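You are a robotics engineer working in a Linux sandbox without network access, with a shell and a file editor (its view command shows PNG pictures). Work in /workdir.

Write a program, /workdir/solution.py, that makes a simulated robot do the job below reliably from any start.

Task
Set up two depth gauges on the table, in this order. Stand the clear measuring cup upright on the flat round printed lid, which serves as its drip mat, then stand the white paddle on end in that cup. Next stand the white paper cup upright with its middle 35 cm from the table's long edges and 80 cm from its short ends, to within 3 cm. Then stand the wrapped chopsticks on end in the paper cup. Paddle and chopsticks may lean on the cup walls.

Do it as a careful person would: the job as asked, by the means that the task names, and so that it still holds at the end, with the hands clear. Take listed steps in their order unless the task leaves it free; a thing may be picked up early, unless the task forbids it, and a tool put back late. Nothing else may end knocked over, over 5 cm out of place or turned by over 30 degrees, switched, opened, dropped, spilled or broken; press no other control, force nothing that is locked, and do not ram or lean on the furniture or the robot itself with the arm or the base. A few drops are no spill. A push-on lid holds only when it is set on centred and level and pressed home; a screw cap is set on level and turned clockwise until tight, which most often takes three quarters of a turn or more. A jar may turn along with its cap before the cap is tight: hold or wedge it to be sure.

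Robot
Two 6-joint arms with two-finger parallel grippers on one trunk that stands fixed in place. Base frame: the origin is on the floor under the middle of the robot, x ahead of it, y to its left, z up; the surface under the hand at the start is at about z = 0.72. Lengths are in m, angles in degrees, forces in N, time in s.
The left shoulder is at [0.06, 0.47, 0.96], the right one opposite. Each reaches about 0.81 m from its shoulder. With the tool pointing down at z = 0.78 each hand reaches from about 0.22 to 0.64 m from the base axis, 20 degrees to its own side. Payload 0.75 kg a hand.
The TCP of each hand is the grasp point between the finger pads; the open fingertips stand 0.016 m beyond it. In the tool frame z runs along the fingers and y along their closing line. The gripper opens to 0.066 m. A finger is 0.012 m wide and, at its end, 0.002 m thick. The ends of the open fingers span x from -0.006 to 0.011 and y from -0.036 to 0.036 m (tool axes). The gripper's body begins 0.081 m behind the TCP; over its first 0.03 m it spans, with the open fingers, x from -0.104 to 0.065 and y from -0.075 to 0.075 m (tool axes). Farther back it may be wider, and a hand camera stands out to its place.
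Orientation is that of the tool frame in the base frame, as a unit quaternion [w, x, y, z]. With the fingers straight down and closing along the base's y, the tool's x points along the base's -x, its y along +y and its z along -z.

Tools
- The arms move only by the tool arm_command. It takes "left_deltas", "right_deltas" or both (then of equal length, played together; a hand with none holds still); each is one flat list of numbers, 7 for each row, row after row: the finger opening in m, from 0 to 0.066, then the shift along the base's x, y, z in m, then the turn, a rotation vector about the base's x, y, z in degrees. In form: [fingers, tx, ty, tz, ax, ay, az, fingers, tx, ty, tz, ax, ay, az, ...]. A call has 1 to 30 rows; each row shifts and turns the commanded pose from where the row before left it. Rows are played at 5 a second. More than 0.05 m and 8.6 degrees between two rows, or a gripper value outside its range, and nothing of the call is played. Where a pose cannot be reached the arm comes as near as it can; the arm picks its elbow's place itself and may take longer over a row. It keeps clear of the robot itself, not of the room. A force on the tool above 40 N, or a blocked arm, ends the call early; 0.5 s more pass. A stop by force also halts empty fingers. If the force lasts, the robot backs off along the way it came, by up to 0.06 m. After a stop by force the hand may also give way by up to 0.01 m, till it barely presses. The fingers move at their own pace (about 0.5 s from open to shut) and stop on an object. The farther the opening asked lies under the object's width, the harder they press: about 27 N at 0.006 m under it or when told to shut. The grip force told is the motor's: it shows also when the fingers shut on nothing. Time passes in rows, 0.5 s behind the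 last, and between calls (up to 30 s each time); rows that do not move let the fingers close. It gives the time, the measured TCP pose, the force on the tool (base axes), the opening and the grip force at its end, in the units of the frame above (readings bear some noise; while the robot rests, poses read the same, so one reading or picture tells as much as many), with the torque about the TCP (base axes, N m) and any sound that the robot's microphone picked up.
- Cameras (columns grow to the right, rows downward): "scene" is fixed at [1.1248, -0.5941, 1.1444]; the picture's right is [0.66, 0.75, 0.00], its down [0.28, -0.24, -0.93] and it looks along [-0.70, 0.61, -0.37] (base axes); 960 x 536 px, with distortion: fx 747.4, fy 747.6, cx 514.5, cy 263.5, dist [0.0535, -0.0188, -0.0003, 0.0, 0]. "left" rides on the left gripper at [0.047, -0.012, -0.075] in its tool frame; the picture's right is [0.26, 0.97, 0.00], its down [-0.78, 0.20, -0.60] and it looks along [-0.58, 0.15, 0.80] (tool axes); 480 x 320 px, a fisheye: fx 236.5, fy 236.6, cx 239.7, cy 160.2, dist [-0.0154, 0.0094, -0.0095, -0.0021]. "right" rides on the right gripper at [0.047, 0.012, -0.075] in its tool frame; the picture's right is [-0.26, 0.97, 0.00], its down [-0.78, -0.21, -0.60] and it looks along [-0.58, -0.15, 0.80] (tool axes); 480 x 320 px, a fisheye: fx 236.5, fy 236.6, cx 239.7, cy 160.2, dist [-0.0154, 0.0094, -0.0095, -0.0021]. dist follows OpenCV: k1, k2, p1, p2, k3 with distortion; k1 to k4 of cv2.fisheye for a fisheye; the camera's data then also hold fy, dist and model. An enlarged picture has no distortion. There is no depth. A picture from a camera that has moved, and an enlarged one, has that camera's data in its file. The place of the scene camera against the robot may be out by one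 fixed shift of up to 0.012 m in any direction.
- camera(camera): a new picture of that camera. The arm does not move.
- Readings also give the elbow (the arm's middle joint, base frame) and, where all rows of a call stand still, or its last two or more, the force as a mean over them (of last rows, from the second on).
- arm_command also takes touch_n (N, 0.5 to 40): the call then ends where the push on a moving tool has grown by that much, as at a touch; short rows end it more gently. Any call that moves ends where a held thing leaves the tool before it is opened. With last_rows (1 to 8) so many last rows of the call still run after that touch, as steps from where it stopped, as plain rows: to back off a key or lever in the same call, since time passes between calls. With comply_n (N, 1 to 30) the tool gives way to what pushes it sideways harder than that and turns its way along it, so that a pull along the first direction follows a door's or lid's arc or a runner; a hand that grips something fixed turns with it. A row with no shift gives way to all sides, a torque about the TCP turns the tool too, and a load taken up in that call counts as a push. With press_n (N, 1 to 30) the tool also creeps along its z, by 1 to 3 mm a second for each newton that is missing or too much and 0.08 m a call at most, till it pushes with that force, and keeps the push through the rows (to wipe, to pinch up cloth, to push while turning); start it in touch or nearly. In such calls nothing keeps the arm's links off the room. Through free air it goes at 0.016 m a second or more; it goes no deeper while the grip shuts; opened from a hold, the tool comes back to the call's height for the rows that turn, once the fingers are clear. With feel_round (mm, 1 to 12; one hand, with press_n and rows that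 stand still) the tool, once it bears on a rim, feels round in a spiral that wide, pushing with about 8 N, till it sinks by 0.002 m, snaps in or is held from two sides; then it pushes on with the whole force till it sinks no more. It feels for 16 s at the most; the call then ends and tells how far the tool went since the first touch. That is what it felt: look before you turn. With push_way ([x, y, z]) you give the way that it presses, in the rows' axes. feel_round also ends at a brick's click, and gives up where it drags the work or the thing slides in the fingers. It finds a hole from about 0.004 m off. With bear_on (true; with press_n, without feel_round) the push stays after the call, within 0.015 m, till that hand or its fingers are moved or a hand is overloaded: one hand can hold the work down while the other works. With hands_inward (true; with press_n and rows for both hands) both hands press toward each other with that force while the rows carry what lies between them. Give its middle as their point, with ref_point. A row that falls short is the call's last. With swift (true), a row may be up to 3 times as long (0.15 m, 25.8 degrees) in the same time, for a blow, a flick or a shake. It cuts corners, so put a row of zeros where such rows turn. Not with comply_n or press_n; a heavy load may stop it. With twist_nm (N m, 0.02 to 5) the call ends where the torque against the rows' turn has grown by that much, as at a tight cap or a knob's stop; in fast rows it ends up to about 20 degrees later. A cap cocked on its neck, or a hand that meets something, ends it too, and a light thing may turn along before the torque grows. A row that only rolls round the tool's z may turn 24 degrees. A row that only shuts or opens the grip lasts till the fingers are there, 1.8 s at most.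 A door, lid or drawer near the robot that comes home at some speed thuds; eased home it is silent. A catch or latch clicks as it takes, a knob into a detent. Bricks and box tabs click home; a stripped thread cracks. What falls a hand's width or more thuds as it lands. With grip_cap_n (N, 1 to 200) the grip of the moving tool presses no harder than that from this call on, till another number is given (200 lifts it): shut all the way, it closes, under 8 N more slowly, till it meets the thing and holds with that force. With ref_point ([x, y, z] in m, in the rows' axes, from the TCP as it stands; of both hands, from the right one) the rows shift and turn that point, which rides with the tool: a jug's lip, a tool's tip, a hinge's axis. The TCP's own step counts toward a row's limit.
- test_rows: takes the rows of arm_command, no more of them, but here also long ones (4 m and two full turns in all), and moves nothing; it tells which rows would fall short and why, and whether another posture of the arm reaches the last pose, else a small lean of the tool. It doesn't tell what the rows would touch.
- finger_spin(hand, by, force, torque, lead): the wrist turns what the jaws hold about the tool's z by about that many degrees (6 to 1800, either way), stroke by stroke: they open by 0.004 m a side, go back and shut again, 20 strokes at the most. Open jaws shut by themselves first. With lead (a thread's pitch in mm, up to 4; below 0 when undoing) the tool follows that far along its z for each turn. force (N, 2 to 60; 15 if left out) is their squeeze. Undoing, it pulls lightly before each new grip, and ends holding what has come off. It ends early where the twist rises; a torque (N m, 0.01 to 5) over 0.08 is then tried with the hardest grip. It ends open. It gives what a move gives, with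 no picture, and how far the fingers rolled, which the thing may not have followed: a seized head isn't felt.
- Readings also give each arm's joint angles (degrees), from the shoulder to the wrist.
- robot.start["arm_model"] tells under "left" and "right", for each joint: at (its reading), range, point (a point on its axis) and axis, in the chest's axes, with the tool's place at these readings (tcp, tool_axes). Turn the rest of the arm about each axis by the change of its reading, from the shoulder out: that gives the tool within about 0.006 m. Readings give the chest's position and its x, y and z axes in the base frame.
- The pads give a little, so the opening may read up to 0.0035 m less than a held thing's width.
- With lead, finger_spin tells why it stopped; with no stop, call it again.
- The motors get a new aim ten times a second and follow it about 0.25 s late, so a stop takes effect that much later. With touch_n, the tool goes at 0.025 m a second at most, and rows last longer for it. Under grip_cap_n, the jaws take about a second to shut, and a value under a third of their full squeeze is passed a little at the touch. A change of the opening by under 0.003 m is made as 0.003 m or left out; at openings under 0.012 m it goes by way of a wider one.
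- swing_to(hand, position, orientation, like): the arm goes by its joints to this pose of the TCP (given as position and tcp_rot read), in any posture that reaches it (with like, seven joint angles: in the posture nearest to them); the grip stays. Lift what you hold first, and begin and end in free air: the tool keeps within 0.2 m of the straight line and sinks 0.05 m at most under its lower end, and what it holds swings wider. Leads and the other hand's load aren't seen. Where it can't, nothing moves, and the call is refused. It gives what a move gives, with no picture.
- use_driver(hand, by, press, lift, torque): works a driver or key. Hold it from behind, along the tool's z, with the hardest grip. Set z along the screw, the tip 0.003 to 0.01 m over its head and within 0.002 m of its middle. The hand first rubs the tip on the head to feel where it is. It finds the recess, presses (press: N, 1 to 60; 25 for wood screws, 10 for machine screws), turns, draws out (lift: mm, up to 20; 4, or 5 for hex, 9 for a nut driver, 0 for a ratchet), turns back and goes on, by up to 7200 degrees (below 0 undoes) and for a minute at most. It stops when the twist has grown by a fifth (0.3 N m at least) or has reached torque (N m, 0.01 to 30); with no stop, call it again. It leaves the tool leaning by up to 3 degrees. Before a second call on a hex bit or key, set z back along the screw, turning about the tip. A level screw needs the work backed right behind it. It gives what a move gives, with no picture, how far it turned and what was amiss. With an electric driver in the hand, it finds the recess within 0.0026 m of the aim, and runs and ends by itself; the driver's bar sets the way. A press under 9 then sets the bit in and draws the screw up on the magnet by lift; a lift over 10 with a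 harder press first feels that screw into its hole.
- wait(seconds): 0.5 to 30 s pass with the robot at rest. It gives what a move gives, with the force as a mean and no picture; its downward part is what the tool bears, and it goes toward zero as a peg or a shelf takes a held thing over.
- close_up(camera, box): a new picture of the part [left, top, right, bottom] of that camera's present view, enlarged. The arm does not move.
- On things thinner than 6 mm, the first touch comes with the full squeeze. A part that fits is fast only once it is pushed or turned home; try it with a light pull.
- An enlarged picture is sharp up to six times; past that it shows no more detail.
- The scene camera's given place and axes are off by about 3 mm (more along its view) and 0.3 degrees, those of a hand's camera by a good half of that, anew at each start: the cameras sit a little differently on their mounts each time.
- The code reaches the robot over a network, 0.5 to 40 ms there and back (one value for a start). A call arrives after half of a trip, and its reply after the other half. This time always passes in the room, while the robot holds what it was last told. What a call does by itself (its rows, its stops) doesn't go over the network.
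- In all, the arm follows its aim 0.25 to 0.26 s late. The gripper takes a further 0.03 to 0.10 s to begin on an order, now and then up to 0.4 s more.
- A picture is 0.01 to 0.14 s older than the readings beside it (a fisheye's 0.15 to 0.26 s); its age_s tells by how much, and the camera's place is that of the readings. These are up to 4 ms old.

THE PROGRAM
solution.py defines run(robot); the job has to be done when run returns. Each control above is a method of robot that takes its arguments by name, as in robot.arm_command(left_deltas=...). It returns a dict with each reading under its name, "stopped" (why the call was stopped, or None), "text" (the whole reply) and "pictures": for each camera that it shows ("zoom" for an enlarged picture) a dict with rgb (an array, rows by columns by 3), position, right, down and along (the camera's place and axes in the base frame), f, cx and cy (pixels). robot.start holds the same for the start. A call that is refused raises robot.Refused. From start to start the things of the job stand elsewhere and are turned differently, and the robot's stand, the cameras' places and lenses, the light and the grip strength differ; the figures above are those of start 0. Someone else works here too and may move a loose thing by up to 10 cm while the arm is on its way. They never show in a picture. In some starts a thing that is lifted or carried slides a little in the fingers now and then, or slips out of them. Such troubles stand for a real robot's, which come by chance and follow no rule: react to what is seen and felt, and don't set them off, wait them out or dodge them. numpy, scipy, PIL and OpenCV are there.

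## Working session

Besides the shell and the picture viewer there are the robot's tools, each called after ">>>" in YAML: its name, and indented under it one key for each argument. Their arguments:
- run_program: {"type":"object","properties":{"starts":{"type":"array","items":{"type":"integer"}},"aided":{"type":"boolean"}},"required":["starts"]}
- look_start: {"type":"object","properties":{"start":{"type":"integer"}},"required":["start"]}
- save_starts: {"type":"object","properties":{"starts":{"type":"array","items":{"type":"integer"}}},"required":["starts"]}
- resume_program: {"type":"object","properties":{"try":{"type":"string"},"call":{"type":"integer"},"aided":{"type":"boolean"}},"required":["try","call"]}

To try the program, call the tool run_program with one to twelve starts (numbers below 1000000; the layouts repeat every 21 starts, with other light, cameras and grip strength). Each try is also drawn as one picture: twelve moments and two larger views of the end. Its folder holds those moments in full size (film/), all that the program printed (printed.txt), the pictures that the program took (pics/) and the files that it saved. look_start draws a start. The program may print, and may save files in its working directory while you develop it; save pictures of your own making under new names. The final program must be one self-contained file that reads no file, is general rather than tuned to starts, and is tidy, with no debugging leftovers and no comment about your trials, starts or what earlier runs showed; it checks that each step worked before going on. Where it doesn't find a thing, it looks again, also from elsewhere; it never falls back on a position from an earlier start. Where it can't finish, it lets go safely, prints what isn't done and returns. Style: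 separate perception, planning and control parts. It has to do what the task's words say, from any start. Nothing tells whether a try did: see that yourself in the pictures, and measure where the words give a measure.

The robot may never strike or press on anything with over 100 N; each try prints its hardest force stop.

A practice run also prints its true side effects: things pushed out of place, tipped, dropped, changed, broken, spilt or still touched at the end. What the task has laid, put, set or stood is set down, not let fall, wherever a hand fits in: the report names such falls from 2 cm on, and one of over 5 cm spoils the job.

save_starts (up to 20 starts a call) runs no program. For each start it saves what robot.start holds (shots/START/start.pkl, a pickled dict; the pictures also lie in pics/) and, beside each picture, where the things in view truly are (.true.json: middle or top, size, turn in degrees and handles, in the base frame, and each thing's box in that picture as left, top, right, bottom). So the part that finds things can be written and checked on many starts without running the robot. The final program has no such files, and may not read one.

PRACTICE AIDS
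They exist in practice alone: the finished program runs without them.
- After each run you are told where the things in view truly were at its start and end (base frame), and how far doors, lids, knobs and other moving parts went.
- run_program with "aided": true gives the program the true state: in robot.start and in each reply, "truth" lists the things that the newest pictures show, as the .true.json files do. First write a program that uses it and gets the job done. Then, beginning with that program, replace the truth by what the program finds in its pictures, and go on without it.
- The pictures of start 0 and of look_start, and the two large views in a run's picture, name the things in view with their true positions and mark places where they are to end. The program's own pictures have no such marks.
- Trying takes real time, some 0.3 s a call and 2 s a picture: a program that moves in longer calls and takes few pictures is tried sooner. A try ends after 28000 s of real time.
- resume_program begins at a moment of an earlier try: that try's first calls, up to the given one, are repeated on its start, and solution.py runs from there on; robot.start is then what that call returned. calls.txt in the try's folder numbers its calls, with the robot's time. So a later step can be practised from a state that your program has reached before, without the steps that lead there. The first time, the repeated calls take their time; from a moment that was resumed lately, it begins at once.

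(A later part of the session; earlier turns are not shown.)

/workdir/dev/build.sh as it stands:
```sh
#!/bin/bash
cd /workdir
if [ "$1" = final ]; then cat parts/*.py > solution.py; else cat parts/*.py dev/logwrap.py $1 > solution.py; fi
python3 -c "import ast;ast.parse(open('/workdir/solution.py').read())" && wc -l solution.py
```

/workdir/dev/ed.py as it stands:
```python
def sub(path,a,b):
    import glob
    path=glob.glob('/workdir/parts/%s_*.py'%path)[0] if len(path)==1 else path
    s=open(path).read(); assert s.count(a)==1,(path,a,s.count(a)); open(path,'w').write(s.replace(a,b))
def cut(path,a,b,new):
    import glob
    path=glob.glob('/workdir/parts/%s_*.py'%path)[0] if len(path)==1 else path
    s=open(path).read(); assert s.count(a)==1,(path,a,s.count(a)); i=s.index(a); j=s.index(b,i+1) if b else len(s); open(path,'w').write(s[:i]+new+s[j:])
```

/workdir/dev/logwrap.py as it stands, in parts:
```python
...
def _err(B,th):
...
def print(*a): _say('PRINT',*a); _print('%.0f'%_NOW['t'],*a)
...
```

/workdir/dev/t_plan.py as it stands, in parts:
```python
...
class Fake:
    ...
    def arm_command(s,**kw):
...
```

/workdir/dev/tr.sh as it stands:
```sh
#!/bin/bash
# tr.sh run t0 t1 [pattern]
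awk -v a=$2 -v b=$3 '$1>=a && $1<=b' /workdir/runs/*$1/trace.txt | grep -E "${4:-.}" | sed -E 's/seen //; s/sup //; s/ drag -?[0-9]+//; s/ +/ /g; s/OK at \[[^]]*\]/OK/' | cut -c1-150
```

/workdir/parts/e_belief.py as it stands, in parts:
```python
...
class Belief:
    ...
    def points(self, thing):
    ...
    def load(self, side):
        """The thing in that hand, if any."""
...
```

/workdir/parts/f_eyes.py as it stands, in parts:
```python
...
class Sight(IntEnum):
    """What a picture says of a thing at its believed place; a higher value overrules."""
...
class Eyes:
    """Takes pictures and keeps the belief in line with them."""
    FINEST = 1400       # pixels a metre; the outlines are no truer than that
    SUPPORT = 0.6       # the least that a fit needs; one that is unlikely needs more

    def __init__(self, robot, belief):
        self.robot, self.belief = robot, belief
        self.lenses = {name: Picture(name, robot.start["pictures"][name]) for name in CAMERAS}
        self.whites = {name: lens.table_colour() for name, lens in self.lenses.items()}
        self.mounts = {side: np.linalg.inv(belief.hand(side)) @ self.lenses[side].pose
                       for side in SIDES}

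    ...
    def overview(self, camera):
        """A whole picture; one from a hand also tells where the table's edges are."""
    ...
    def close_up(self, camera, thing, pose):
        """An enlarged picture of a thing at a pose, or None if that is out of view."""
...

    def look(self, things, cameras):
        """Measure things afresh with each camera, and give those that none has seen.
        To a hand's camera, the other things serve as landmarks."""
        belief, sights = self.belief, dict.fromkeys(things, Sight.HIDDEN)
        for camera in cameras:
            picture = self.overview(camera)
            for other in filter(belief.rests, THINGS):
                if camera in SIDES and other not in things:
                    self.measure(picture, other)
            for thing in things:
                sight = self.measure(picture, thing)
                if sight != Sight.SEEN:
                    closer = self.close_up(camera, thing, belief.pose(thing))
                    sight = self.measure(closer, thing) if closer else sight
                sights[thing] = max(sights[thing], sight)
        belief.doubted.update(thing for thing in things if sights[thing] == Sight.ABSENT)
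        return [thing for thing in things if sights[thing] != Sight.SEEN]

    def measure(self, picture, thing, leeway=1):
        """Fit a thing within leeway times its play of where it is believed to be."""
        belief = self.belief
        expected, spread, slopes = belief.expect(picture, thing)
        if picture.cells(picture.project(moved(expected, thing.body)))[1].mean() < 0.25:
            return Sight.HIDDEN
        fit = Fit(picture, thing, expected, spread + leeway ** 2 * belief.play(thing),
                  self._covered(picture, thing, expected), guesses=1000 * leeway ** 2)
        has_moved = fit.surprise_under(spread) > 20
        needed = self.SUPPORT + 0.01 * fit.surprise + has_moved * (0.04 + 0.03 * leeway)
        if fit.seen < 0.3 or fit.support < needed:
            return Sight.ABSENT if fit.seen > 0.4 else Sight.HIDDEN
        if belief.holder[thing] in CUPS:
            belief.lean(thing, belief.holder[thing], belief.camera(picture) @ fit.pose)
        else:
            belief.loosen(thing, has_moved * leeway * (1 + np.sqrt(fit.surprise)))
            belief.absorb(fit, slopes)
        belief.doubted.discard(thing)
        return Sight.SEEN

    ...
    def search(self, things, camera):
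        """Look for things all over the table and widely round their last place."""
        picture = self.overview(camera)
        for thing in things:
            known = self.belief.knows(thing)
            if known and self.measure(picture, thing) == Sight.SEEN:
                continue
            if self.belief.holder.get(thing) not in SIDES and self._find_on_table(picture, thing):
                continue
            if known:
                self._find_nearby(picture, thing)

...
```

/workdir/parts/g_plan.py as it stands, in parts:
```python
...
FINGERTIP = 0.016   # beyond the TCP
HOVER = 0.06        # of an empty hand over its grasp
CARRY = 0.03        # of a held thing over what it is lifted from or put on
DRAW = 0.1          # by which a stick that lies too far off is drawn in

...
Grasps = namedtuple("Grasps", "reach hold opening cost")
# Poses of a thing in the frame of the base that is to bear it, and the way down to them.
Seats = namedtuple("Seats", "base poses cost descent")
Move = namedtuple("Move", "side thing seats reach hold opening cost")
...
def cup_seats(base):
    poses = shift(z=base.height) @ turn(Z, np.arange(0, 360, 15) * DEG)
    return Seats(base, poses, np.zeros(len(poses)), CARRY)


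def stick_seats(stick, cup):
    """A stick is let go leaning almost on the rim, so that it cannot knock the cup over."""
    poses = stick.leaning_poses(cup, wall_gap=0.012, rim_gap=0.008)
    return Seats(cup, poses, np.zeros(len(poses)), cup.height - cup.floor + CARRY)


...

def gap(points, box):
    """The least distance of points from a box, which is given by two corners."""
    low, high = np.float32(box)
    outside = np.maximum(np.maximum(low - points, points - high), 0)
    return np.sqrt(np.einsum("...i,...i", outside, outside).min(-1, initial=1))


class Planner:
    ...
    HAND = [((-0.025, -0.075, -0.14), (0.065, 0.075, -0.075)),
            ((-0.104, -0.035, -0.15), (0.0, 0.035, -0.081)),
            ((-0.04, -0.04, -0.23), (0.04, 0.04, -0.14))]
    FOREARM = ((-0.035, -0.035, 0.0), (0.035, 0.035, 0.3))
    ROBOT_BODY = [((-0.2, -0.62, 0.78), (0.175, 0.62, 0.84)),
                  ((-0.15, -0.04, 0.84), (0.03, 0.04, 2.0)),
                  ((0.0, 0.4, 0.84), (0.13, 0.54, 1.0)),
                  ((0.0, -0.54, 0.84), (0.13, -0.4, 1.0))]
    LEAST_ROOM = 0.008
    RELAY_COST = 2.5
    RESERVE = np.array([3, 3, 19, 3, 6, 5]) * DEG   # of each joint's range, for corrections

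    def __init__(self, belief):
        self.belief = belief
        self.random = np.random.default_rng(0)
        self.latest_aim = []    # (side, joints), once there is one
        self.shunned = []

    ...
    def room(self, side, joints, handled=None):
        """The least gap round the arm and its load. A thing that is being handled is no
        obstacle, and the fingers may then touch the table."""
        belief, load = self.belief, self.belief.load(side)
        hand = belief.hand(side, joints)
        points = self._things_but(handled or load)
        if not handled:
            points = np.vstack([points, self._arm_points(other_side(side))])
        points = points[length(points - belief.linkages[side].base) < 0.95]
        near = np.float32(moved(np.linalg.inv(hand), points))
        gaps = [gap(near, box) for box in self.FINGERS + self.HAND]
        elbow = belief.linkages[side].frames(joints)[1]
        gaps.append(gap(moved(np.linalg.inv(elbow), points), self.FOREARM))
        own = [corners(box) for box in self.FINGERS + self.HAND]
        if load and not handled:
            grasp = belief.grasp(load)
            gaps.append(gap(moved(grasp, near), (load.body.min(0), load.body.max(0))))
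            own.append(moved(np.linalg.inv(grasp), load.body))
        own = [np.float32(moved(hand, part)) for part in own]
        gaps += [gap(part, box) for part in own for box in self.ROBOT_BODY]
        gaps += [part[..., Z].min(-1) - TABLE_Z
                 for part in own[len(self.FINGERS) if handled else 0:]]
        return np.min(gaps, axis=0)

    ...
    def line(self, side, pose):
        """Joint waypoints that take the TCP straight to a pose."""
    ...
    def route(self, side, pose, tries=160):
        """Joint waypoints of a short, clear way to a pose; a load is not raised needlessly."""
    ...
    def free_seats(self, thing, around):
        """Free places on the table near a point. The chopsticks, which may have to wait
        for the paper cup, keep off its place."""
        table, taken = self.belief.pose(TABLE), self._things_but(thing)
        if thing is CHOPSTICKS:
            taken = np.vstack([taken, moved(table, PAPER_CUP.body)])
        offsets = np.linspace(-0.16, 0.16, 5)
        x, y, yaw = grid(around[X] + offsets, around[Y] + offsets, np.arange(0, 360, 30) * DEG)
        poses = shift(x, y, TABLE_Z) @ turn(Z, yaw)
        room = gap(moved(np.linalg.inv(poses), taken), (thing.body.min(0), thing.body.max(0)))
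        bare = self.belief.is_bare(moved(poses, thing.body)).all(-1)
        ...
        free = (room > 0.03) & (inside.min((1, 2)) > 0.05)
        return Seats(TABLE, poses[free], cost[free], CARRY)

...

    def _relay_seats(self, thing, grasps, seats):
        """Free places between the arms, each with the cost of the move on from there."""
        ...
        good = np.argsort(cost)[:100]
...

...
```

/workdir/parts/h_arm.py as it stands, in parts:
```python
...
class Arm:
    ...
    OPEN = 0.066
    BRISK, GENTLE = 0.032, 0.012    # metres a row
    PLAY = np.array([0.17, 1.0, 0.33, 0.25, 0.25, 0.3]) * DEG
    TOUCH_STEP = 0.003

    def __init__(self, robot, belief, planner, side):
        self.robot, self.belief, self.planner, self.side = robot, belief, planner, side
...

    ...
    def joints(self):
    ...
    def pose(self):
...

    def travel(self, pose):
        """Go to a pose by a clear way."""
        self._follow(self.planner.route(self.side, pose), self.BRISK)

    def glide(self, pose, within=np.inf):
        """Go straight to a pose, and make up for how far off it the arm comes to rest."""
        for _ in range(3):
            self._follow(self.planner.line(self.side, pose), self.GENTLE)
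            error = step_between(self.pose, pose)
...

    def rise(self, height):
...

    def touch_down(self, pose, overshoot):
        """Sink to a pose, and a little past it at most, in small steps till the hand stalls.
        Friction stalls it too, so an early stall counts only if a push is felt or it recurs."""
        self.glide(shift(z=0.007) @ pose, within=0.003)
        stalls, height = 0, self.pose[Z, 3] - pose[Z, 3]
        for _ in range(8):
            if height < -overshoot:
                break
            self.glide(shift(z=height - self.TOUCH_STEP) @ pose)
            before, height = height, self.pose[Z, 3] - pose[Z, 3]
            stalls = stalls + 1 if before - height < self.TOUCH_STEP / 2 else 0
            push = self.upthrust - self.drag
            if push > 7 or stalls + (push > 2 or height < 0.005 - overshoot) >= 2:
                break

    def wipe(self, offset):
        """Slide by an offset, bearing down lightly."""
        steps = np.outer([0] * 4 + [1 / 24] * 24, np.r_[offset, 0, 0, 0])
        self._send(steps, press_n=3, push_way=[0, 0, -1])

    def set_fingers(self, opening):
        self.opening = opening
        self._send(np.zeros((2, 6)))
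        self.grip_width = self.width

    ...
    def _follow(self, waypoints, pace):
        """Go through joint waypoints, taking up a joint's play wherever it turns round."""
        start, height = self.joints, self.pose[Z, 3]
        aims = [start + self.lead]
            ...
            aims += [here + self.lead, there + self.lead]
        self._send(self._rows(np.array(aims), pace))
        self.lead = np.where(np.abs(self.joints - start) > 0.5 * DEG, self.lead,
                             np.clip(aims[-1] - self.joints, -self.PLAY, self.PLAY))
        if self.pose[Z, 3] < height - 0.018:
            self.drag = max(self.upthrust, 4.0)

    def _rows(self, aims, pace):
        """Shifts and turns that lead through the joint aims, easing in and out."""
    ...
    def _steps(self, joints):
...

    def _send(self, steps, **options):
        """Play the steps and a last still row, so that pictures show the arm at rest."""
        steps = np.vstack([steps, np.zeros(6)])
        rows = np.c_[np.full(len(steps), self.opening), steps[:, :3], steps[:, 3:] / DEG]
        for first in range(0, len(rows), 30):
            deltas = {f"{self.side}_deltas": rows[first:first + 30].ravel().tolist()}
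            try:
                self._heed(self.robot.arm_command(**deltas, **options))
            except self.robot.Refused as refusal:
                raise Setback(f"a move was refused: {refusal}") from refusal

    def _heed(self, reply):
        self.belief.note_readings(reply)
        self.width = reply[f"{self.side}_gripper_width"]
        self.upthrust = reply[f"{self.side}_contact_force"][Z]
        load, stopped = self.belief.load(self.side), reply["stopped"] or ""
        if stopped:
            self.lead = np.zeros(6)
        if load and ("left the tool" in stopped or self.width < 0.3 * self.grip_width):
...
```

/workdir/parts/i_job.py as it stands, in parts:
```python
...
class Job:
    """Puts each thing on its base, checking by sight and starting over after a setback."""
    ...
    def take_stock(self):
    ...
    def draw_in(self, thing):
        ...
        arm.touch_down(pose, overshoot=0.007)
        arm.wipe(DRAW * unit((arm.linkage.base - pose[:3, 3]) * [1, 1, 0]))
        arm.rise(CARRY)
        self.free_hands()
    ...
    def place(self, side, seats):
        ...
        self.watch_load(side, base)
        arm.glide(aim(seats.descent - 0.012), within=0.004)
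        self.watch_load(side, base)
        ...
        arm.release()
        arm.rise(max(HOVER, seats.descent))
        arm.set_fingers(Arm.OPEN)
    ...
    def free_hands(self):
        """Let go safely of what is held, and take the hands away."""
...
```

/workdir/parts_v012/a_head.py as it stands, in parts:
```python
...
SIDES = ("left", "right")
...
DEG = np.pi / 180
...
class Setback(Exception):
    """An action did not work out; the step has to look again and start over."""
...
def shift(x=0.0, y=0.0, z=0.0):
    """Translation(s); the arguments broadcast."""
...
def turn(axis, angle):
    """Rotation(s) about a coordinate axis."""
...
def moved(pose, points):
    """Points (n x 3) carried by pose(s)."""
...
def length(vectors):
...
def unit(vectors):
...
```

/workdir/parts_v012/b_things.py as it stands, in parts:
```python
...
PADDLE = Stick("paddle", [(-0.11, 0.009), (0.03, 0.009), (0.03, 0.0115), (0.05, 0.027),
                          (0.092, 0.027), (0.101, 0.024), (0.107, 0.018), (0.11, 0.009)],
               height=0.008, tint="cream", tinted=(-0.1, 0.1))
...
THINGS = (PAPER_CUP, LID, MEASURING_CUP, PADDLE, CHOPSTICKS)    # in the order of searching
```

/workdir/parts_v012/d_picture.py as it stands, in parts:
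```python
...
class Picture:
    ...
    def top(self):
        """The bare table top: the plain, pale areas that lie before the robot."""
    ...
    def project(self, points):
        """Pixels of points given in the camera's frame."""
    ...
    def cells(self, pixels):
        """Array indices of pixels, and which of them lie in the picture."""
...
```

```bash
cd /workdir/dev && python3 - <<'E'
from ed import *
sub('f',"(1 + np.sqrt(fit.surprise))","np.sqrt(1 + fit.surprise)")
cut('h','    def touch_down(','    def wipe(','''    def touch_down(self, pose, overshoot):
        """Sink to a pose, and a little past it at most, in small steps till the hand stalls.
        Friction stalls it too, so an early stall counts only if a push is felt or it recurs."""
        self.glide(shift(z=0.007) @ pose, within=0.003)
        stalls, lags, height = 0, [], self.pose[Z, 3] - pose[Z, 3]
        while height > -overshoot and len(lags) < 8:
            aim = height - self.TOUCH_STEP
            self.glide(shift(z=aim) @ pose)
            height = self.pose[Z, 3] - pose[Z, 3]
            lags.append(height - aim)
            stalls = stalls + 1 if lags[-1] > self.TOUCH_STEP / 2 else 0
            push = self.upthrust - self.drag
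            if push > 7 or stalls + (push > 2 or height < 0.005 - overshoot) >= 2:
                break
        self._ease_off(sum(lags))

    def _ease_off(self, lag):
        """Bring the command back up to a hand that lags over it, so that it stops pushing."""
        steps = self._steps(np.array([self.joints + self.lead, self.joints]))
        steps[:, Z] += np.clip(lag, 0, 2 * self.TOUCH_STEP)
        self.lead = np.zeros(6)
        self._send(steps)

''')
sub('g','''CARRY = 0.03        # of a held thing over what it is lifted from or put on
''','''CARRY = 0.035       # of a held thing over what it is lifted from or put on
BRINK = 0.02        # the same, at the last look before it is lowered
''')
sub('g','''# Poses of a thing in the frame of the base that is to bear it, and the way down to them.
Seats = namedtuple("Seats", "base poses cost descent")''','''# Poses of a thing in the frame of the base that is to bear it. It arrives by descent
# over them, and they lie by depth under the base's top.
Seats = namedtuple("Seats", "base poses cost descent depth", defaults=(CARRY, 0))''')
sub('g',"    return Seats(base, poses, np.zeros(len(poses)), CARRY)","    return Seats(base, poses, np.zeros(len(poses)))")
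sub('g',"    return Seats(cup, poses, np.zeros(len(poses)), cup.height - cup.floor + CARRY)","""    depth = cup.height - cup.floor
    return Seats(cup, poses, np.zeros(len(poses)), depth + HOVER, depth)""")
sub('g',"cost[free], CARRY)","cost[free])")
sub('g',"""            gaps.append(gap(moved(grasp, near), (load.body.min(0), load.body.max(0))))
""","""            gaps.append(gap(moved(grasp, near), bounds(load.body)) - self.LOAD_SWAY)
""")
sub('g',"(thing.body.min(0), thing.body.max(0))","bounds(thing.body)")
sub('g','''def gap(points, box):''','''def bounds(points):
    return points.min(0), points.max(0)


def gap(points, box):''')
sub('g',"    LEAST_ROOM = 0.008\n","    LEAST_ROOM, LOAD_SWAY = 0.008, 0.02\n")
sub('i',"arm.glide(aim(seats.descent - 0.012), within=0.004)","arm.glide(aim(seats.depth + BRINK), within=0.004)")
sub('i',"arm.rise(max(HOVER, seats.descent))","arm.rise(max(HOVER, seats.depth + CARRY))")
E
(python3 t_plan.py 0 21 > o1.txt &  python3 t_plan.py 200 240 0.1 > o2.txt; wait); cut -c1-200 o1.txt; cat o2.txt | grep -A1 -E "Setback|Not done" | cut -c1-200 | uniq | head -30
```

```text
 0 | r mea 0.1 t5 | l padR 11.0/7.0 t15 | r pad 1.5 t10 | r pap 0.4 t6 | l cho 2.9 t10 | room 15 [67, 61, 157, 96, 194] T 153 cpu 5
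 1 | r mea 2.9 t45 | l padR 6.8/6.8 t15 | r pad 3.3 t0 | r pap 0.1 t6 | l cho 1.7 t30 | room 9 [146, 62, 164, 58, 166] T 162 cpu 4
 2 | r mea 0.4 t16 | l padR inf/7.6 t25 | r pad 1.8 t20 | r pap 0.1 t6 | l cho 3.3 t20 | room 15 [71, 66, 157, 59, 188] T 148 cpu 4
 3 | r mea 1.0 t30 | l padR inf/6.0 t0 | r pad 1.5 t20 | r pap 0.4 t6 | l cho 2.4 t20 | room 15 [101, 68, 177, 65, 201] T 158 cpu 4
 4 | r mea 0.1 t5 | l padR 5.9/5.7 t0 | r pad 1.6 t10 | r pap 0.3 t6 | l cho 2.6 t20 | room 15 [67, 63, 157, 136, 209] T 152 cpu 4
 5 | r mea 0.1 t5 | l padR inf/8.9 t15 | l pad 3.1 t20 | r pap 0.9 t16 | l cho 4.2/5.0 t20 sk12 | room 15 [67, 62, 157, 198, 166] T 150 cpu 5
 6 | r mea 0.1 t5 | l padR 10.6/5.3 t0 | r pad 2.2 t10 | r pap 0.4 t6 | l cho 4.2/4.3 t20 sk12 | room 7 [68, 68, 157, 95, 166] T 145 cpu 5
 7 | r mea 1.0 t30 | l pad 9.4/11.6 t31 sk25 | r pap 2.8 t31 | l cho 1.8 t30 | room 15 [93, 208, 379, 273] T 131 cpu 4
 8 | r mea 2.4 t45 | l padR inf/10.6 t35 sk24 | r pad 1.6 t20 | r pap 1.2 t31 | l cho 3.1 t0 | room 15 [100, 69, 157, 80, 168] T 155 cpu 3
 9 | r mea 1.0 t30 | r pad 4.9/6.8 t40 sk12 | r pap 0.3 t6 | l cho 3.4 t20 | room 15 [67, 240, 56, 166] T 117 cpu 3
10 | r mea 0.3 t16 | l padR inf/6.5 t15 | r pad 1.4 t20 | r pap 0.1 t6 | l cho 2.1 t20 | room 15 [68, 63, 157, 51, 166] T 147 cpu 4
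11 | r mea 0.6 t16 | l padR inf/7.3 t25 | r pad 1.5 t10 | r pap 0.3 t6 | l cho 1.5 t20 | room 15 [67, 66, 224, 56, 189] T 152 cpu 3
12 | r mea 0.1 t5 | l pad 2.5 t20 | r pap 1.6 t31 | l cho 2.4 t20 | room 11 [68, 157, 103, 171] T 130 cpu 3
13 | r mea 2.4 t45 | l padR inf/9.6 t35 sk12 | r pad 1.6 t20 | r pap 0.3 t6 | l cho 1.4 t10 | room 15 [66, 108, 166, 53, 166] T 151 cpu 3
14 | r mea 0.1 t5 | l padR inf/5.4 t15 | r pad 1.5 t10 | r pap 0.4 t6 | r cho 1.5 t30 | room 15 [68, 69, 159, 143, 272] T 141 cpu 4
15 | r mea 0.3 t16 | l pad 4.2/4.5 t20 | l pap 1.2 t31 | l cho 5.4/8.0 t30 sk12 | room 15 [67, 208, 35, 166] T 121 cpu 3
16 | r mea 0.4 t5 | l padR inf/6.7 t25 | r pad 1.7 t20 | r papR 9.5/4.2 t6 | l pap 0.1 t6 | l cho 1.2 t20 | room 15 [51, 63, 189, 100, 58, 191] T 170 cpu 10
17 | r mea 1.4 t30 | l padR inf/6.4 t15 | r pad 1.4 t20 | r pap 0.3 t6 | l cho 2.5 t20 | room 15 [99, 108, 157, 54, 166] T 156 cpu 4
18 | r mea 0.9 t30 | l padR inf/10.6 t35 sk24 | r pad 1.1 t20 | r pap 0.7 t16 | l cho 2.4 t10 | room 15 [67, 67, 186, 67, 166] T 148 cpu 3
19 | r mea 2.5 t45 | l padR inf/4.8 t15 | r pad 0.9 t20 | r pap 0.7 t16 | l cho 4.9/5.4 t10 sk12 | room 15 [149, 49, 157, 54, 181] T 152 cpu 3
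20 | r mea 2.4 t45 | l padR inf/4.8 t15 | r pad 1.4 t20 | r pap 0.3 t6 | l cho 1.3 t10 | room 15 [64, 67, 191, 59, 203] T 148 cpu 4
Setback: there is no clear way for the right hand.
201 lid[47.0 -9.0]27 | r mea 0.2 t5 | l pad 2.9 t30 | r pap 1.8 t31 | l cho 1.8 t20 | room -6 [67, 157, 265, 166] T 130 cpu 4
```

```bash
cd /workdir/dev && cat > exp5.py <<'E'
def _run(robot):
    global DRAW
    J=Job(robot); B=J.belief; J.take_stock()
    near=lambda:length(B.points(PADDLE)[:,:2]-B.linkages['left'].base[:2]).min()
    for DRAW in (near()-.695,.1):
        try: J.draw_in(PADDLE)
        except Setback as e: print(e); J.free_hands()
        J.take_stock(); print(_err(B,PADDLE),near())
E
./build.sh dev/exp5.py
```

```text
1738 solution.py
```

>>> run_program:
  starts: [123,113,112]
  aided: true

```text
start 123: the program ran to its end; ended at 116 s after 71 calls; force stops 0; side effects: none; picture: runs/017_start123/film.png
truly, at the start (base frame, m): measuring cup middle [0.683, -0.497, 0.765], turned -125.0 degrees; moulded cup lid middle [0.683, -0.296, 0.722], turned 36.0 degrees; mixing paddle middle [0.677, 0.211, 0.724], turned 93.0 degrees; beaker top [0.683, -0.497, 0.724], turned -125.0 degrees; paper cup middle [0.333, -0.372, 0.773], turned -117.0 degrees; first drawing table top [0.5, 0.0, 0.72], turned 180.0 degrees; wrapped chopsticks middle [0.425, 0.118, 0.722], turned 163.0 degrees; line cup top [0.333, -0.372, 0.724], turned -117.0 degrees
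truly, at the end (base frame, m): measuring cup middle [0.683, -0.497, 0.765], turned -125.0 degrees; moulded cup lid middle [0.683, -0.296, 0.722], turned 36.0 degrees; mixing paddle middle [0.66, 0.219, 0.724], turned 91.0 degrees; beaker top [0.683, -0.497, 0.724], turned -125.0 degrees; paper cup middle [0.333, -0.372, 0.773], turned -117.0 degrees; first drawing table top [0.5, 0.0, 0.72], turned 180.0 degrees; wrapped chopsticks middle [0.425, 0.118, 0.722], turned 163.0 degrees; line cup top [0.333, -0.372, 0.724], turned -117.0 degrees
62 at [0.739 0.192 0.723] yaw 91 elev 0.0 err [2.5 -1.8 -0.7] tilt 0.0/0 0.6784934234317777
109 at [0.661 0.217 0.723] yaw 92 elev 0.0 err [1.2 -2.3 -0.8] tilt 0.0/0 0.5952309609991606

start 113: the program ran to its end; ended at 73 s after 51 calls; force stops 2, the hardest at 40 N; side effects: none; picture: runs/017_start113/film.png
truly, at the start (base frame, m): measuring cup middle [0.641, -0.374, 0.765], turned -171.0 degrees; moulded cup lid middle [0.692, -0.175, 0.722], turned 143.0 degrees; mixing paddle middle [0.616, 0.09, 0.724], turned -99.0 degrees; beaker top [0.641, -0.374, 0.724], turned -171.0 degrees; paper cup middle [0.412, -0.284, 0.773], turned -14.0 degrees; first drawing table top [0.55, 0.0, 0.72], turned 180.0 degrees; wrapped chopsticks middle [0.385, 0.263, 0.722], turned -46.0 degrees; line cup top [0.412, -0.284, 0.724], turned -14.0 degrees
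truly, at the end (base frame, m): measuring cup middle [0.641, -0.374, 0.765], turned -171.0 degrees; moulded cup lid middle [0.692, -0.175, 0.722], turned 143.0 degrees; mixing paddle middle [0.64, 0.072, 0.724], turned -117.0 degrees; beaker top [0.641, -0.374, 0.724], turned -171.0 degrees; paper cup middle [0.412, -0.284, 0.773], turned -14.0 degrees; first drawing table top [0.55, 0.0, 0.72], turned 180.0 degrees; wrapped chopsticks middle [0.385, 0.263, 0.722], turned -46.0 degrees; line cup top [0.412, -0.284, 0.724], turned -14.0 degrees
53 the left arm stopped in row 5 (left hand): the force on the tool passed its limit at 40 N (the readings are from after the stop); the commanded pose is now the measured one
58 at [0.614 0.084 0.723] yaw -99 elev 0.0 err [-26.0 12.4 -1.2] tilt 0.0/0 0.6269535342330081
63 lost sight of the paddle
70 at [0.620 0.086 0.723] yaw -99 elev 0.0 err [-20.2 13.7 -1.1] tilt 0.0/0 0.6315200096467051

start 112: the program ran to its end; ended at 101 s after 60 calls; force stops 0; side effects: none; picture: runs/017_start112/film.png
truly, at the start (base frame, m): measuring cup middle [0.651, -0.198, 0.765], turned 114.0 degrees; moulded cup lid middle [0.473, -0.207, 0.722], turned 97.0 degrees; mixing paddle middle [0.7, 0.246, 0.724], turned 49.0 degrees; beaker top [0.651, -0.198, 0.724], turned 114.0 degrees; paper cup middle [0.327, -0.308, 0.773], turned -175.0 degrees; first drawing table top [0.6, -0.05, 0.72], turned 180.0 degrees; wrapped chopsticks middle [0.448, 0.303, 0.722], turned 39.0 degrees; line cup top [0.327, -0.308, 0.724], turned -175.0 degrees; soup spoon middle [0.544, -0.55, 0.726], turned 180.0 degrees
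truly, at the end (base frame, m): measuring cup middle [0.651, -0.198, 0.765], turned 114.0 degrees; moulded cup lid middle [0.473, -0.207, 0.722], turned 97.0 degrees; mixing paddle middle [0.668, 0.341, 0.724], turned 59.0 degrees; beaker top [0.651, -0.198, 0.724], turned 114.0 degrees; paper cup middle [0.327, -0.308, 0.773], turned -175.0 degrees; first drawing table top [0.6, -0.05, 0.72], turned 180.0 degrees; wrapped chopsticks middle [0.448, 0.303, 0.722], turned 39.0 degrees; line cup top [0.327, -0.308, 0.724], turned -175.0 degrees; soup spoon middle [0.544, -0.55, 0.726], turned 180.0 degrees
61 at [0.724 0.244 0.723] yaw 62 elev 0.0 err [5.3 3.2 -1.1] tilt 0.0/0 0.6834532119151211
87 the left hand does not reach there
95 at [0.673 0.344 0.724] yaw 59 elev 0.0 err [5.0 2.5 -0.3] tilt 0.0/0 0.5902622057049873
```

```bash
cd /workdir/dev && ./tr.sh 017_start113 44 73 'move|fingers|paddle|!!!|SEARCH'; echo; ./tr.sh 017_start112 70 92 'move|fingers|PRINT'; echo; ./tr.sh 017_start123 80 104 'move|fingers'
```

```text
 49.6 #31 move l to [0.675 0.146 0.747] q [-28 70 38 1 40 -2] off [0.0 0.0 0.0] 0.0deg F [-29 17 10] w 0.0000
 51.5 #32 move l to [0.675 0.146 0.782] q [-28 69 37 1 44 -2] off [-6.8 3.6 -31.1] 2.9deg F [13 -7 -10] w 0.0000
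 53.0 #33 !!! stopped in row 5 (left hand): the force on the tool passed its limit at 40 N (the readings are from after the stop); the commanded pose 
 54.7 #34 fingers l 0.028 -> 0.0279 0.1
 57.2 #35 move l to [0.675 0.144 0.837] q [-28 64 33 1 52 -2] off [-0.4 1.1 -14.4] 1.5deg F [-5 3 -8] w 0.0279
 58.3 #36 !!! stopped in row 3 (left hand): the force on the tool passed its limit at 40 N (the readings are from after the stop); the commanded pose 
 58.3 #37 fit22 sw paddle 0.95 0.46 sur 11 tint 0.50 [11 17 -0 -0 -0 -9]
 58.3 #38 fit23 sz paddle 0.96 0.42 sur 9 tint 0.42 [11 16 0 -0 -0 -8]
 58.3 #40 fit31 rw paddle 0.43 0.81 sur 1 tint 1.00 [1 4 -1 -0 -0 -2] OK yaw -99 elev 0.0 err [-26.0 12.4 -1.2] tilt 0.0/0
 58.3 #40 TODO ['measuring cup', 'paddle', 'paper cup', 'chopsticks']
 63.1 #41 move l to [0.620 0.169 0.804] q [-28 50 67 0 33 -2] off [-1.9 -0.1 -8.1] 0.9deg F [24 -12 -7] w 0.0659
 63.1 #42 fit34 lw paddle 0.88 0.56 sur 17 tint 1.00 [13 20 0 0 0 -12]
 63.1 #43 fit35 lz paddle 0.92 0.62 sur 17 tint 1.00 [13 19 1 0 0 -12]
 63.1 #44 fit36 sw paddle 0.96 0.49 sur 10 tint 0.50 [11 16 -0 -0 -0 -8]
 63.1 #45 fit37 sz paddle 0.96 0.42 sur 9 tint 0.50 [11 16 -0 -0 -0 -8]
 63.1 #45 PRINT lost sight of the paddle
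 70.3 #46 move l to [0.320 0.550 1.100] q [17 -16 96 -2 98 18] off [6.3 -3.4 22.6] 1.8deg F [14 3 7] w 0.0659
 70.3 #47 fit41 sw paddle 0.95 0.46 sur 13 tint 0.58 [12 18 -0 -0 0 -10]
 70.3 #48 fit42 sz paddle 0.95 0.44 sur 11 tint 0.50 [11 17 -0 -0 -0 -8]
 70.3 #49 fit47 lw paddle 0.25 0.81 sur 1 tint 1.00 [11 7 0 0 -0 1]
 70.3 #50 fit48 lz paddle 0.27 0.78 sur 8 tint 0.67 [16 17 0 -0 0 -4]
 70.3 #51 fit53 rw paddle 0.35 0.85 sur 1 tint 1.00 [-1 5 0 -0 0 0] LOOSE OK yaw -99 elev 0.0 err [-20.2 13.7 -1.1] tilt 0.0/0
 70.3 #51 TODO ['measuring cup', 'paddle', 'paper cup', 'chopsticks']
 70.3 #51 END paddle at [0.620 0.086 0.723] yaw -99 elev 0.0 err [-20.2 13.7 -1.1] tilt 0.0/0

 70.3 #41 move l to [0.676 0.175 0.768] q [-26 60 57 4 24 -10] off [1.0 -0.3 -1.2] 0.2deg F [-14 6 6] w 0.0659
 73.1 #44 fingers l 0 -> 0.0 16.9
 74.6 #45 move l to [0.676 0.175 0.750] q [-26 62 56 6 23 -11] off [0.2 1.2 1.6] 0.3deg F [-14 9 7] w 0.0000
 75.9 #46 move l to [0.676 0.175 0.749] q [-26 63 56 5 22 -11] off [-0.2 -0.4 -0.7] 0.2deg F [-16 8 8] w 0.0000
 77.2 #47 move l to [0.676 0.175 0.745] q [-26 63 56 6 22 -12] off [1.2 -0.3 1.4] 0.6deg F [-7 3 5] w 0.0000
 78.5 #48 move l to [0.676 0.175 0.743] q [-26 63 56 5 22 -11] off [0.5 -1.2 3.0] 0.3deg F [-16 7 7] w 0.0000
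 79.9 #49 move l to [0.676 0.175 0.743] q [-26 63 56 5 22 -11] off [0.7 -0.8 3.0] 0.5deg F [-8 4 6] w 0.0000
 87.1 #51 move l to [0.599 0.205 0.744] q [-26 49 88 86 2 -92] off [0.0 0.0 0.0] 0.0deg F [4 -2 8] w 0.0000
 87.1 #51 PRINT the left hand does not reach there
 88.4 #52 fingers l 0.028 -> 0.0269 0.0

 80.3 #51 fingers l 0 -> 0.0 25.2
 81.9 #52 move l to [0.711 0.287 0.751] q [-14 61 59 -22 23 37] off [-1.7 1.4 -0.7] 0.4deg F [-24 4 7] w 0.0000
 83.2 #53 move l to [0.711 0.287 0.747] q [-14 62 58 -22 23 37] off [1.1 0.8 -0.4] 0.2deg F [-25 5 7] w 0.0000
 84.6 #54 move l to [0.711 0.287 0.744] q [-14 62 58 -23 23 38] off [1.2 0.5 2.7] 0.3deg F [-9 2 7] w 0.0000
 85.9 #55 move l to [0.711 0.287 0.744] q [-14 62 58 -23 23 37] off [1.0 0.5 2.8] 0.3deg F [-8 4 9] w 0.0000
 93.2 #57 move l to [0.650 0.305 0.747] q [-14 51 88 -112 10 128] off [0.0 0.0 0.0] 0.0deg F [8 -6 19] w 0.0000
 95.8 #58 move l to [0.650 0.305 0.782] q [-14 48 92 -95 9 111] off [-19.6 6.3 -34.2] 4.0deg F [10 -2 -1] w 0.0000
 97.8 #59 move l to [0.650 0.305 0.782] q [-14 48 90 -93 9 110] off [-11.3 4.2 -25.8] 2.9deg F [0 -1 -4] w 0.0000
 99.5 #60 move l to [0.650 0.305 0.782] q [-14 46 89 -94 9 110] off [-0.5 0.2 -4.2] 0.4deg F [2 -0 -6] w 0.0000
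 100.9 #61 fingers l 0.028 -> 0.0279 0.0
```

```bash
cd /workdir/dev && python3 - <<'E'
from ed import *
cut('f','    def look(self','    def measure(','''    def look(self, things, cameras):
        """Measure things afresh with each camera, and give those that are hidden from all.
        To a hand's camera, the other things serve as landmarks."""
        belief, sights = self.belief, dict.fromkeys(things, Sight.HIDDEN)
        for camera in cameras:
            picture = self.overview(camera)
            for other in filter(belief.rests, THINGS):
                if camera in SIDES and other not in belief.doubted.union(things):
                    self.measure(picture, other)
            for thing in things:
                sights[thing] = max(sights[thing], self.check(picture, thing))
        belief.doubted.update(thing for thing in things if sights[thing] == Sight.ABSENT)
        return [thing for thing in things if sights[thing] == Sight.HIDDEN]

    def check(self, picture, thing):
        """Measure a thing in a picture or, if that fails, in an enlarged one."""
        sight = self.measure(picture, thing)
        if sight == Sight.SEEN:
            return sight
        closer = self.close_up(picture.camera, thing, self.belief.pose(thing))
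        return self.measure(closer, thing) if closer else sight

''')
sub('f','''        if picture.cells(picture.project(moved(expected, thing.body)))[1].mean() < 0.25:
            return Sight.HIDDEN
''','''        points = moved(expected, thing.body)
        in_view = picture.cells(picture.project(points))[1].mean()
        if in_view < 0.25 or picture.focal[0] / length(points).mean() < self.COARSEST:
            return Sight.HIDDEN
''')
sub('f','    FINEST = 1400       # pixels a metre; the outlines are no truer than that\n','    COARSEST = 400      # pixels a metre that it takes to tell whether a thing has moved\n    FINEST = 1400       # pixels a metre; the outlines are no truer than that\n')
sub('f',"if known and self.measure(picture, thing) == Sight.SEEN:","if known and self.check(picture, thing) == Sight.SEEN:")
cut('h','    def travel(','    def glide(','''    def travel(self, pose):
        """Go to a pose by a clear way."""
        for _ in range(4):
            if self._follow(self.planner.route(self.side, pose), self.BRISK):
                return
        raise Setback(f"the {self.side} arm is held up")

''')
cut('h','    def wipe(','    def set_fingers','''    def wipe(self, pose):
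        """Slide straight to a pose, bearing down lightly."""
        steps = self._rows(np.vstack([self.joints, self.planner.line(self.side, pose)]), self.SLOW)
        self._send(np.vstack([np.zeros((4, 6)), steps]), press_n=3, push_way=[0, 0, -1])

''')
sub('h',"    BRISK, GENTLE = 0.032, 0.012    # metres a row","    BRISK, GENTLE, SLOW = 0.032, 0.012, 0.006   # metres a row")
sub('h','''        self._send(self._rows(np.array(aims), pace))
''','''        if not self._send(self._rows(np.array(aims), pace)):
            return False
''')
sub('h','''            self.drag = max(self.upthrust, 4.0)
''','''            self.drag = max(self.upthrust, 4.0)
        return True
''')
sub('h','''wherever it turns round."""''','''wherever it turns round.
        Gives whether the motion ran to its end."""''')
cut('h','    def _send(','    def _heed(','''    def _send(self, steps, **options):
        """Play the steps and a last still row, so that pictures show the arm at rest.
        Gives whether all were played."""
        steps = np.vstack([steps, np.zeros(6)])
        rows = np.c_[np.full(len(steps), self.opening), steps[:, :3], steps[:, 3:] / DEG]
        for first in range(0, len(rows), 30):
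            deltas = {f"{self.side}_deltas": rows[first:first + 30].ravel().tolist()}
            try:
                reply = self.robot.arm_command(**deltas, **options)
            except self.robot.Refused as refusal:
                raise Setback(f"a move was refused: {refusal}") from refusal
            self._heed(reply)
            if reply["stopped"]:
                return False
        return True

''')
sub('h','''        if stopped:
            raise Setback(f"the {self.side} arm {stopped}")''','''        if stopped and self.joints[2] > self.STRETCHED:
            raise Setback(f"the {self.side} arm {stopped}")''')
sub('h',"    TOUCH_STEP = 0.003\n","    TOUCH_STEP = 0.003\n    STRETCHED = 40 * DEG    # with the elbow straighter, friction alone can trip a force stop\n")
sub('i','''        arm.wipe(DRAW * unit((arm.linkage.base - pose[:3, 3]) * [1, 1, 0]))
''','''        arm.wipe(self.planner.drawn_in(side))
''')
sub('g','''    def _relay_seats(''','''    def drawn_in(self, side):
        """The hand's pose with its fingertips drawn toward the shoulder, and more upright."""
        hand = self.belief.hand(side)
        way = DRAW * unit((self.belief.linkages[side].base - hand[:3, 3])[:2])
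        return shift(*way) @ hand @ shift(z=FINGERTIP) @ turn(Y, 18 * DEG) @ shift(z=-FINGERTIP)

    def _relay_seats(''')
E
./build.sh dev/exp5.py
```

```text
1763 solution.py
```

>>> run_program:
  starts: [113,112]
  aided: true

```text
start 113: the program ran to its end; ended at 102 s after 60 calls; force stops 0; side effects: none; picture: runs/018_start113/film.png
truly, at the start (base frame, m): measuring cup middle [0.641, -0.374, 0.765], turned -171.0 degrees; moulded cup lid middle [0.692, -0.175, 0.722], turned 143.0 degrees; mixing paddle middle [0.616, 0.09, 0.724], turned -99.0 degrees; beaker top [0.641, -0.374, 0.724], turned -171.0 degrees; paper cup middle [0.412, -0.284, 0.773], turned -14.0 degrees; first drawing table top [0.55, 0.0, 0.72], turned 180.0 degrees; wrapped chopsticks middle [0.385, 0.263, 0.722], turned -46.0 degrees; line cup top [0.412, -0.284, 0.724], turned -14.0 degrees
truly, at the end (base frame, m): measuring cup middle [0.641, -0.374, 0.765], turned -171.0 degrees; moulded cup lid middle [0.692, -0.175, 0.722], turned 143.0 degrees; mixing paddle middle [0.533, 0.136, 0.724], turned -94.0 degrees; beaker top [0.641, -0.374, 0.724], turned -171.0 degrees; paper cup middle [0.412, -0.284, 0.773], turned -14.0 degrees; first drawing table top [0.55, 0.0, 0.72], turned 180.0 degrees; wrapped chopsticks middle [0.385, 0.263, 0.722], turned -46.0 degrees; line cup top [0.412, -0.284, 0.724], turned -14.0 degrees
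50 the left hand does not reach there
60 at [0.616 0.087 0.722] yaw -99 elev 0.0 err [-0.0 -2.5 -2.0] tilt 0.0/0 0.6271207269333842
98 at [0.533 0.134 0.723] yaw -94 elev 0.0 err [-0.1 -2.3 -1.3] tilt 0.0/0 0.5243510097822659

start 112: the program ran to its end; ended at 97 s after 59 calls; force stops 0; side effects: none; picture: runs/018_start112/film.png
truly, at the start (base frame, m): measuring cup middle [0.651, -0.198, 0.765], turned 114.0 degrees; moulded cup lid middle [0.473, -0.207, 0.722], turned 97.0 degrees; mixing paddle middle [0.7, 0.246, 0.724], turned 49.0 degrees; beaker top [0.651, -0.198, 0.724], turned 114.0 degrees; paper cup middle [0.327, -0.308, 0.773], turned -175.0 degrees; first drawing table top [0.6, -0.05, 0.72], turned 180.0 degrees; wrapped chopsticks middle [0.448, 0.303, 0.722], turned 39.0 degrees; line cup top [0.327, -0.308, 0.724], turned -175.0 degrees; soup spoon middle [0.544, -0.55, 0.726], turned 180.0 degrees
truly, at the end (base frame, m): measuring cup middle [0.651, -0.198, 0.765], turned 114.0 degrees; moulded cup lid middle [0.473, -0.207, 0.722], turned 97.0 degrees; mixing paddle middle [0.607, 0.282, 0.724], turned 47.0 degrees; beaker top [0.651, -0.198, 0.724], turned 114.0 degrees; paper cup middle [0.327, -0.308, 0.773], turned -175.0 degrees; first drawing table top [0.6, -0.05, 0.72], turned 180.0 degrees; wrapped chopsticks middle [0.448, 0.303, 0.722], turned 39.0 degrees; line cup top [0.327, -0.308, 0.724], turned -175.0 degrees; soup spoon middle [0.544, -0.55, 0.726], turned 180.0 degrees
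46 the left hand does not reach there
55 at [0.701 0.242 0.723] yaw 50 elev 0.0 err [4.9 3.5 -1.3] tilt 0.0/0 0.6419457790866062
92 at [0.611 0.285 0.723] yaw 48 elev 0.0 err [4.0 3.5 -0.6] tilt 0.0/0 0.5381907913390407
```

```bash
cd /workdir/dev && ./build.sh
```

```text
1755 solution.py
```

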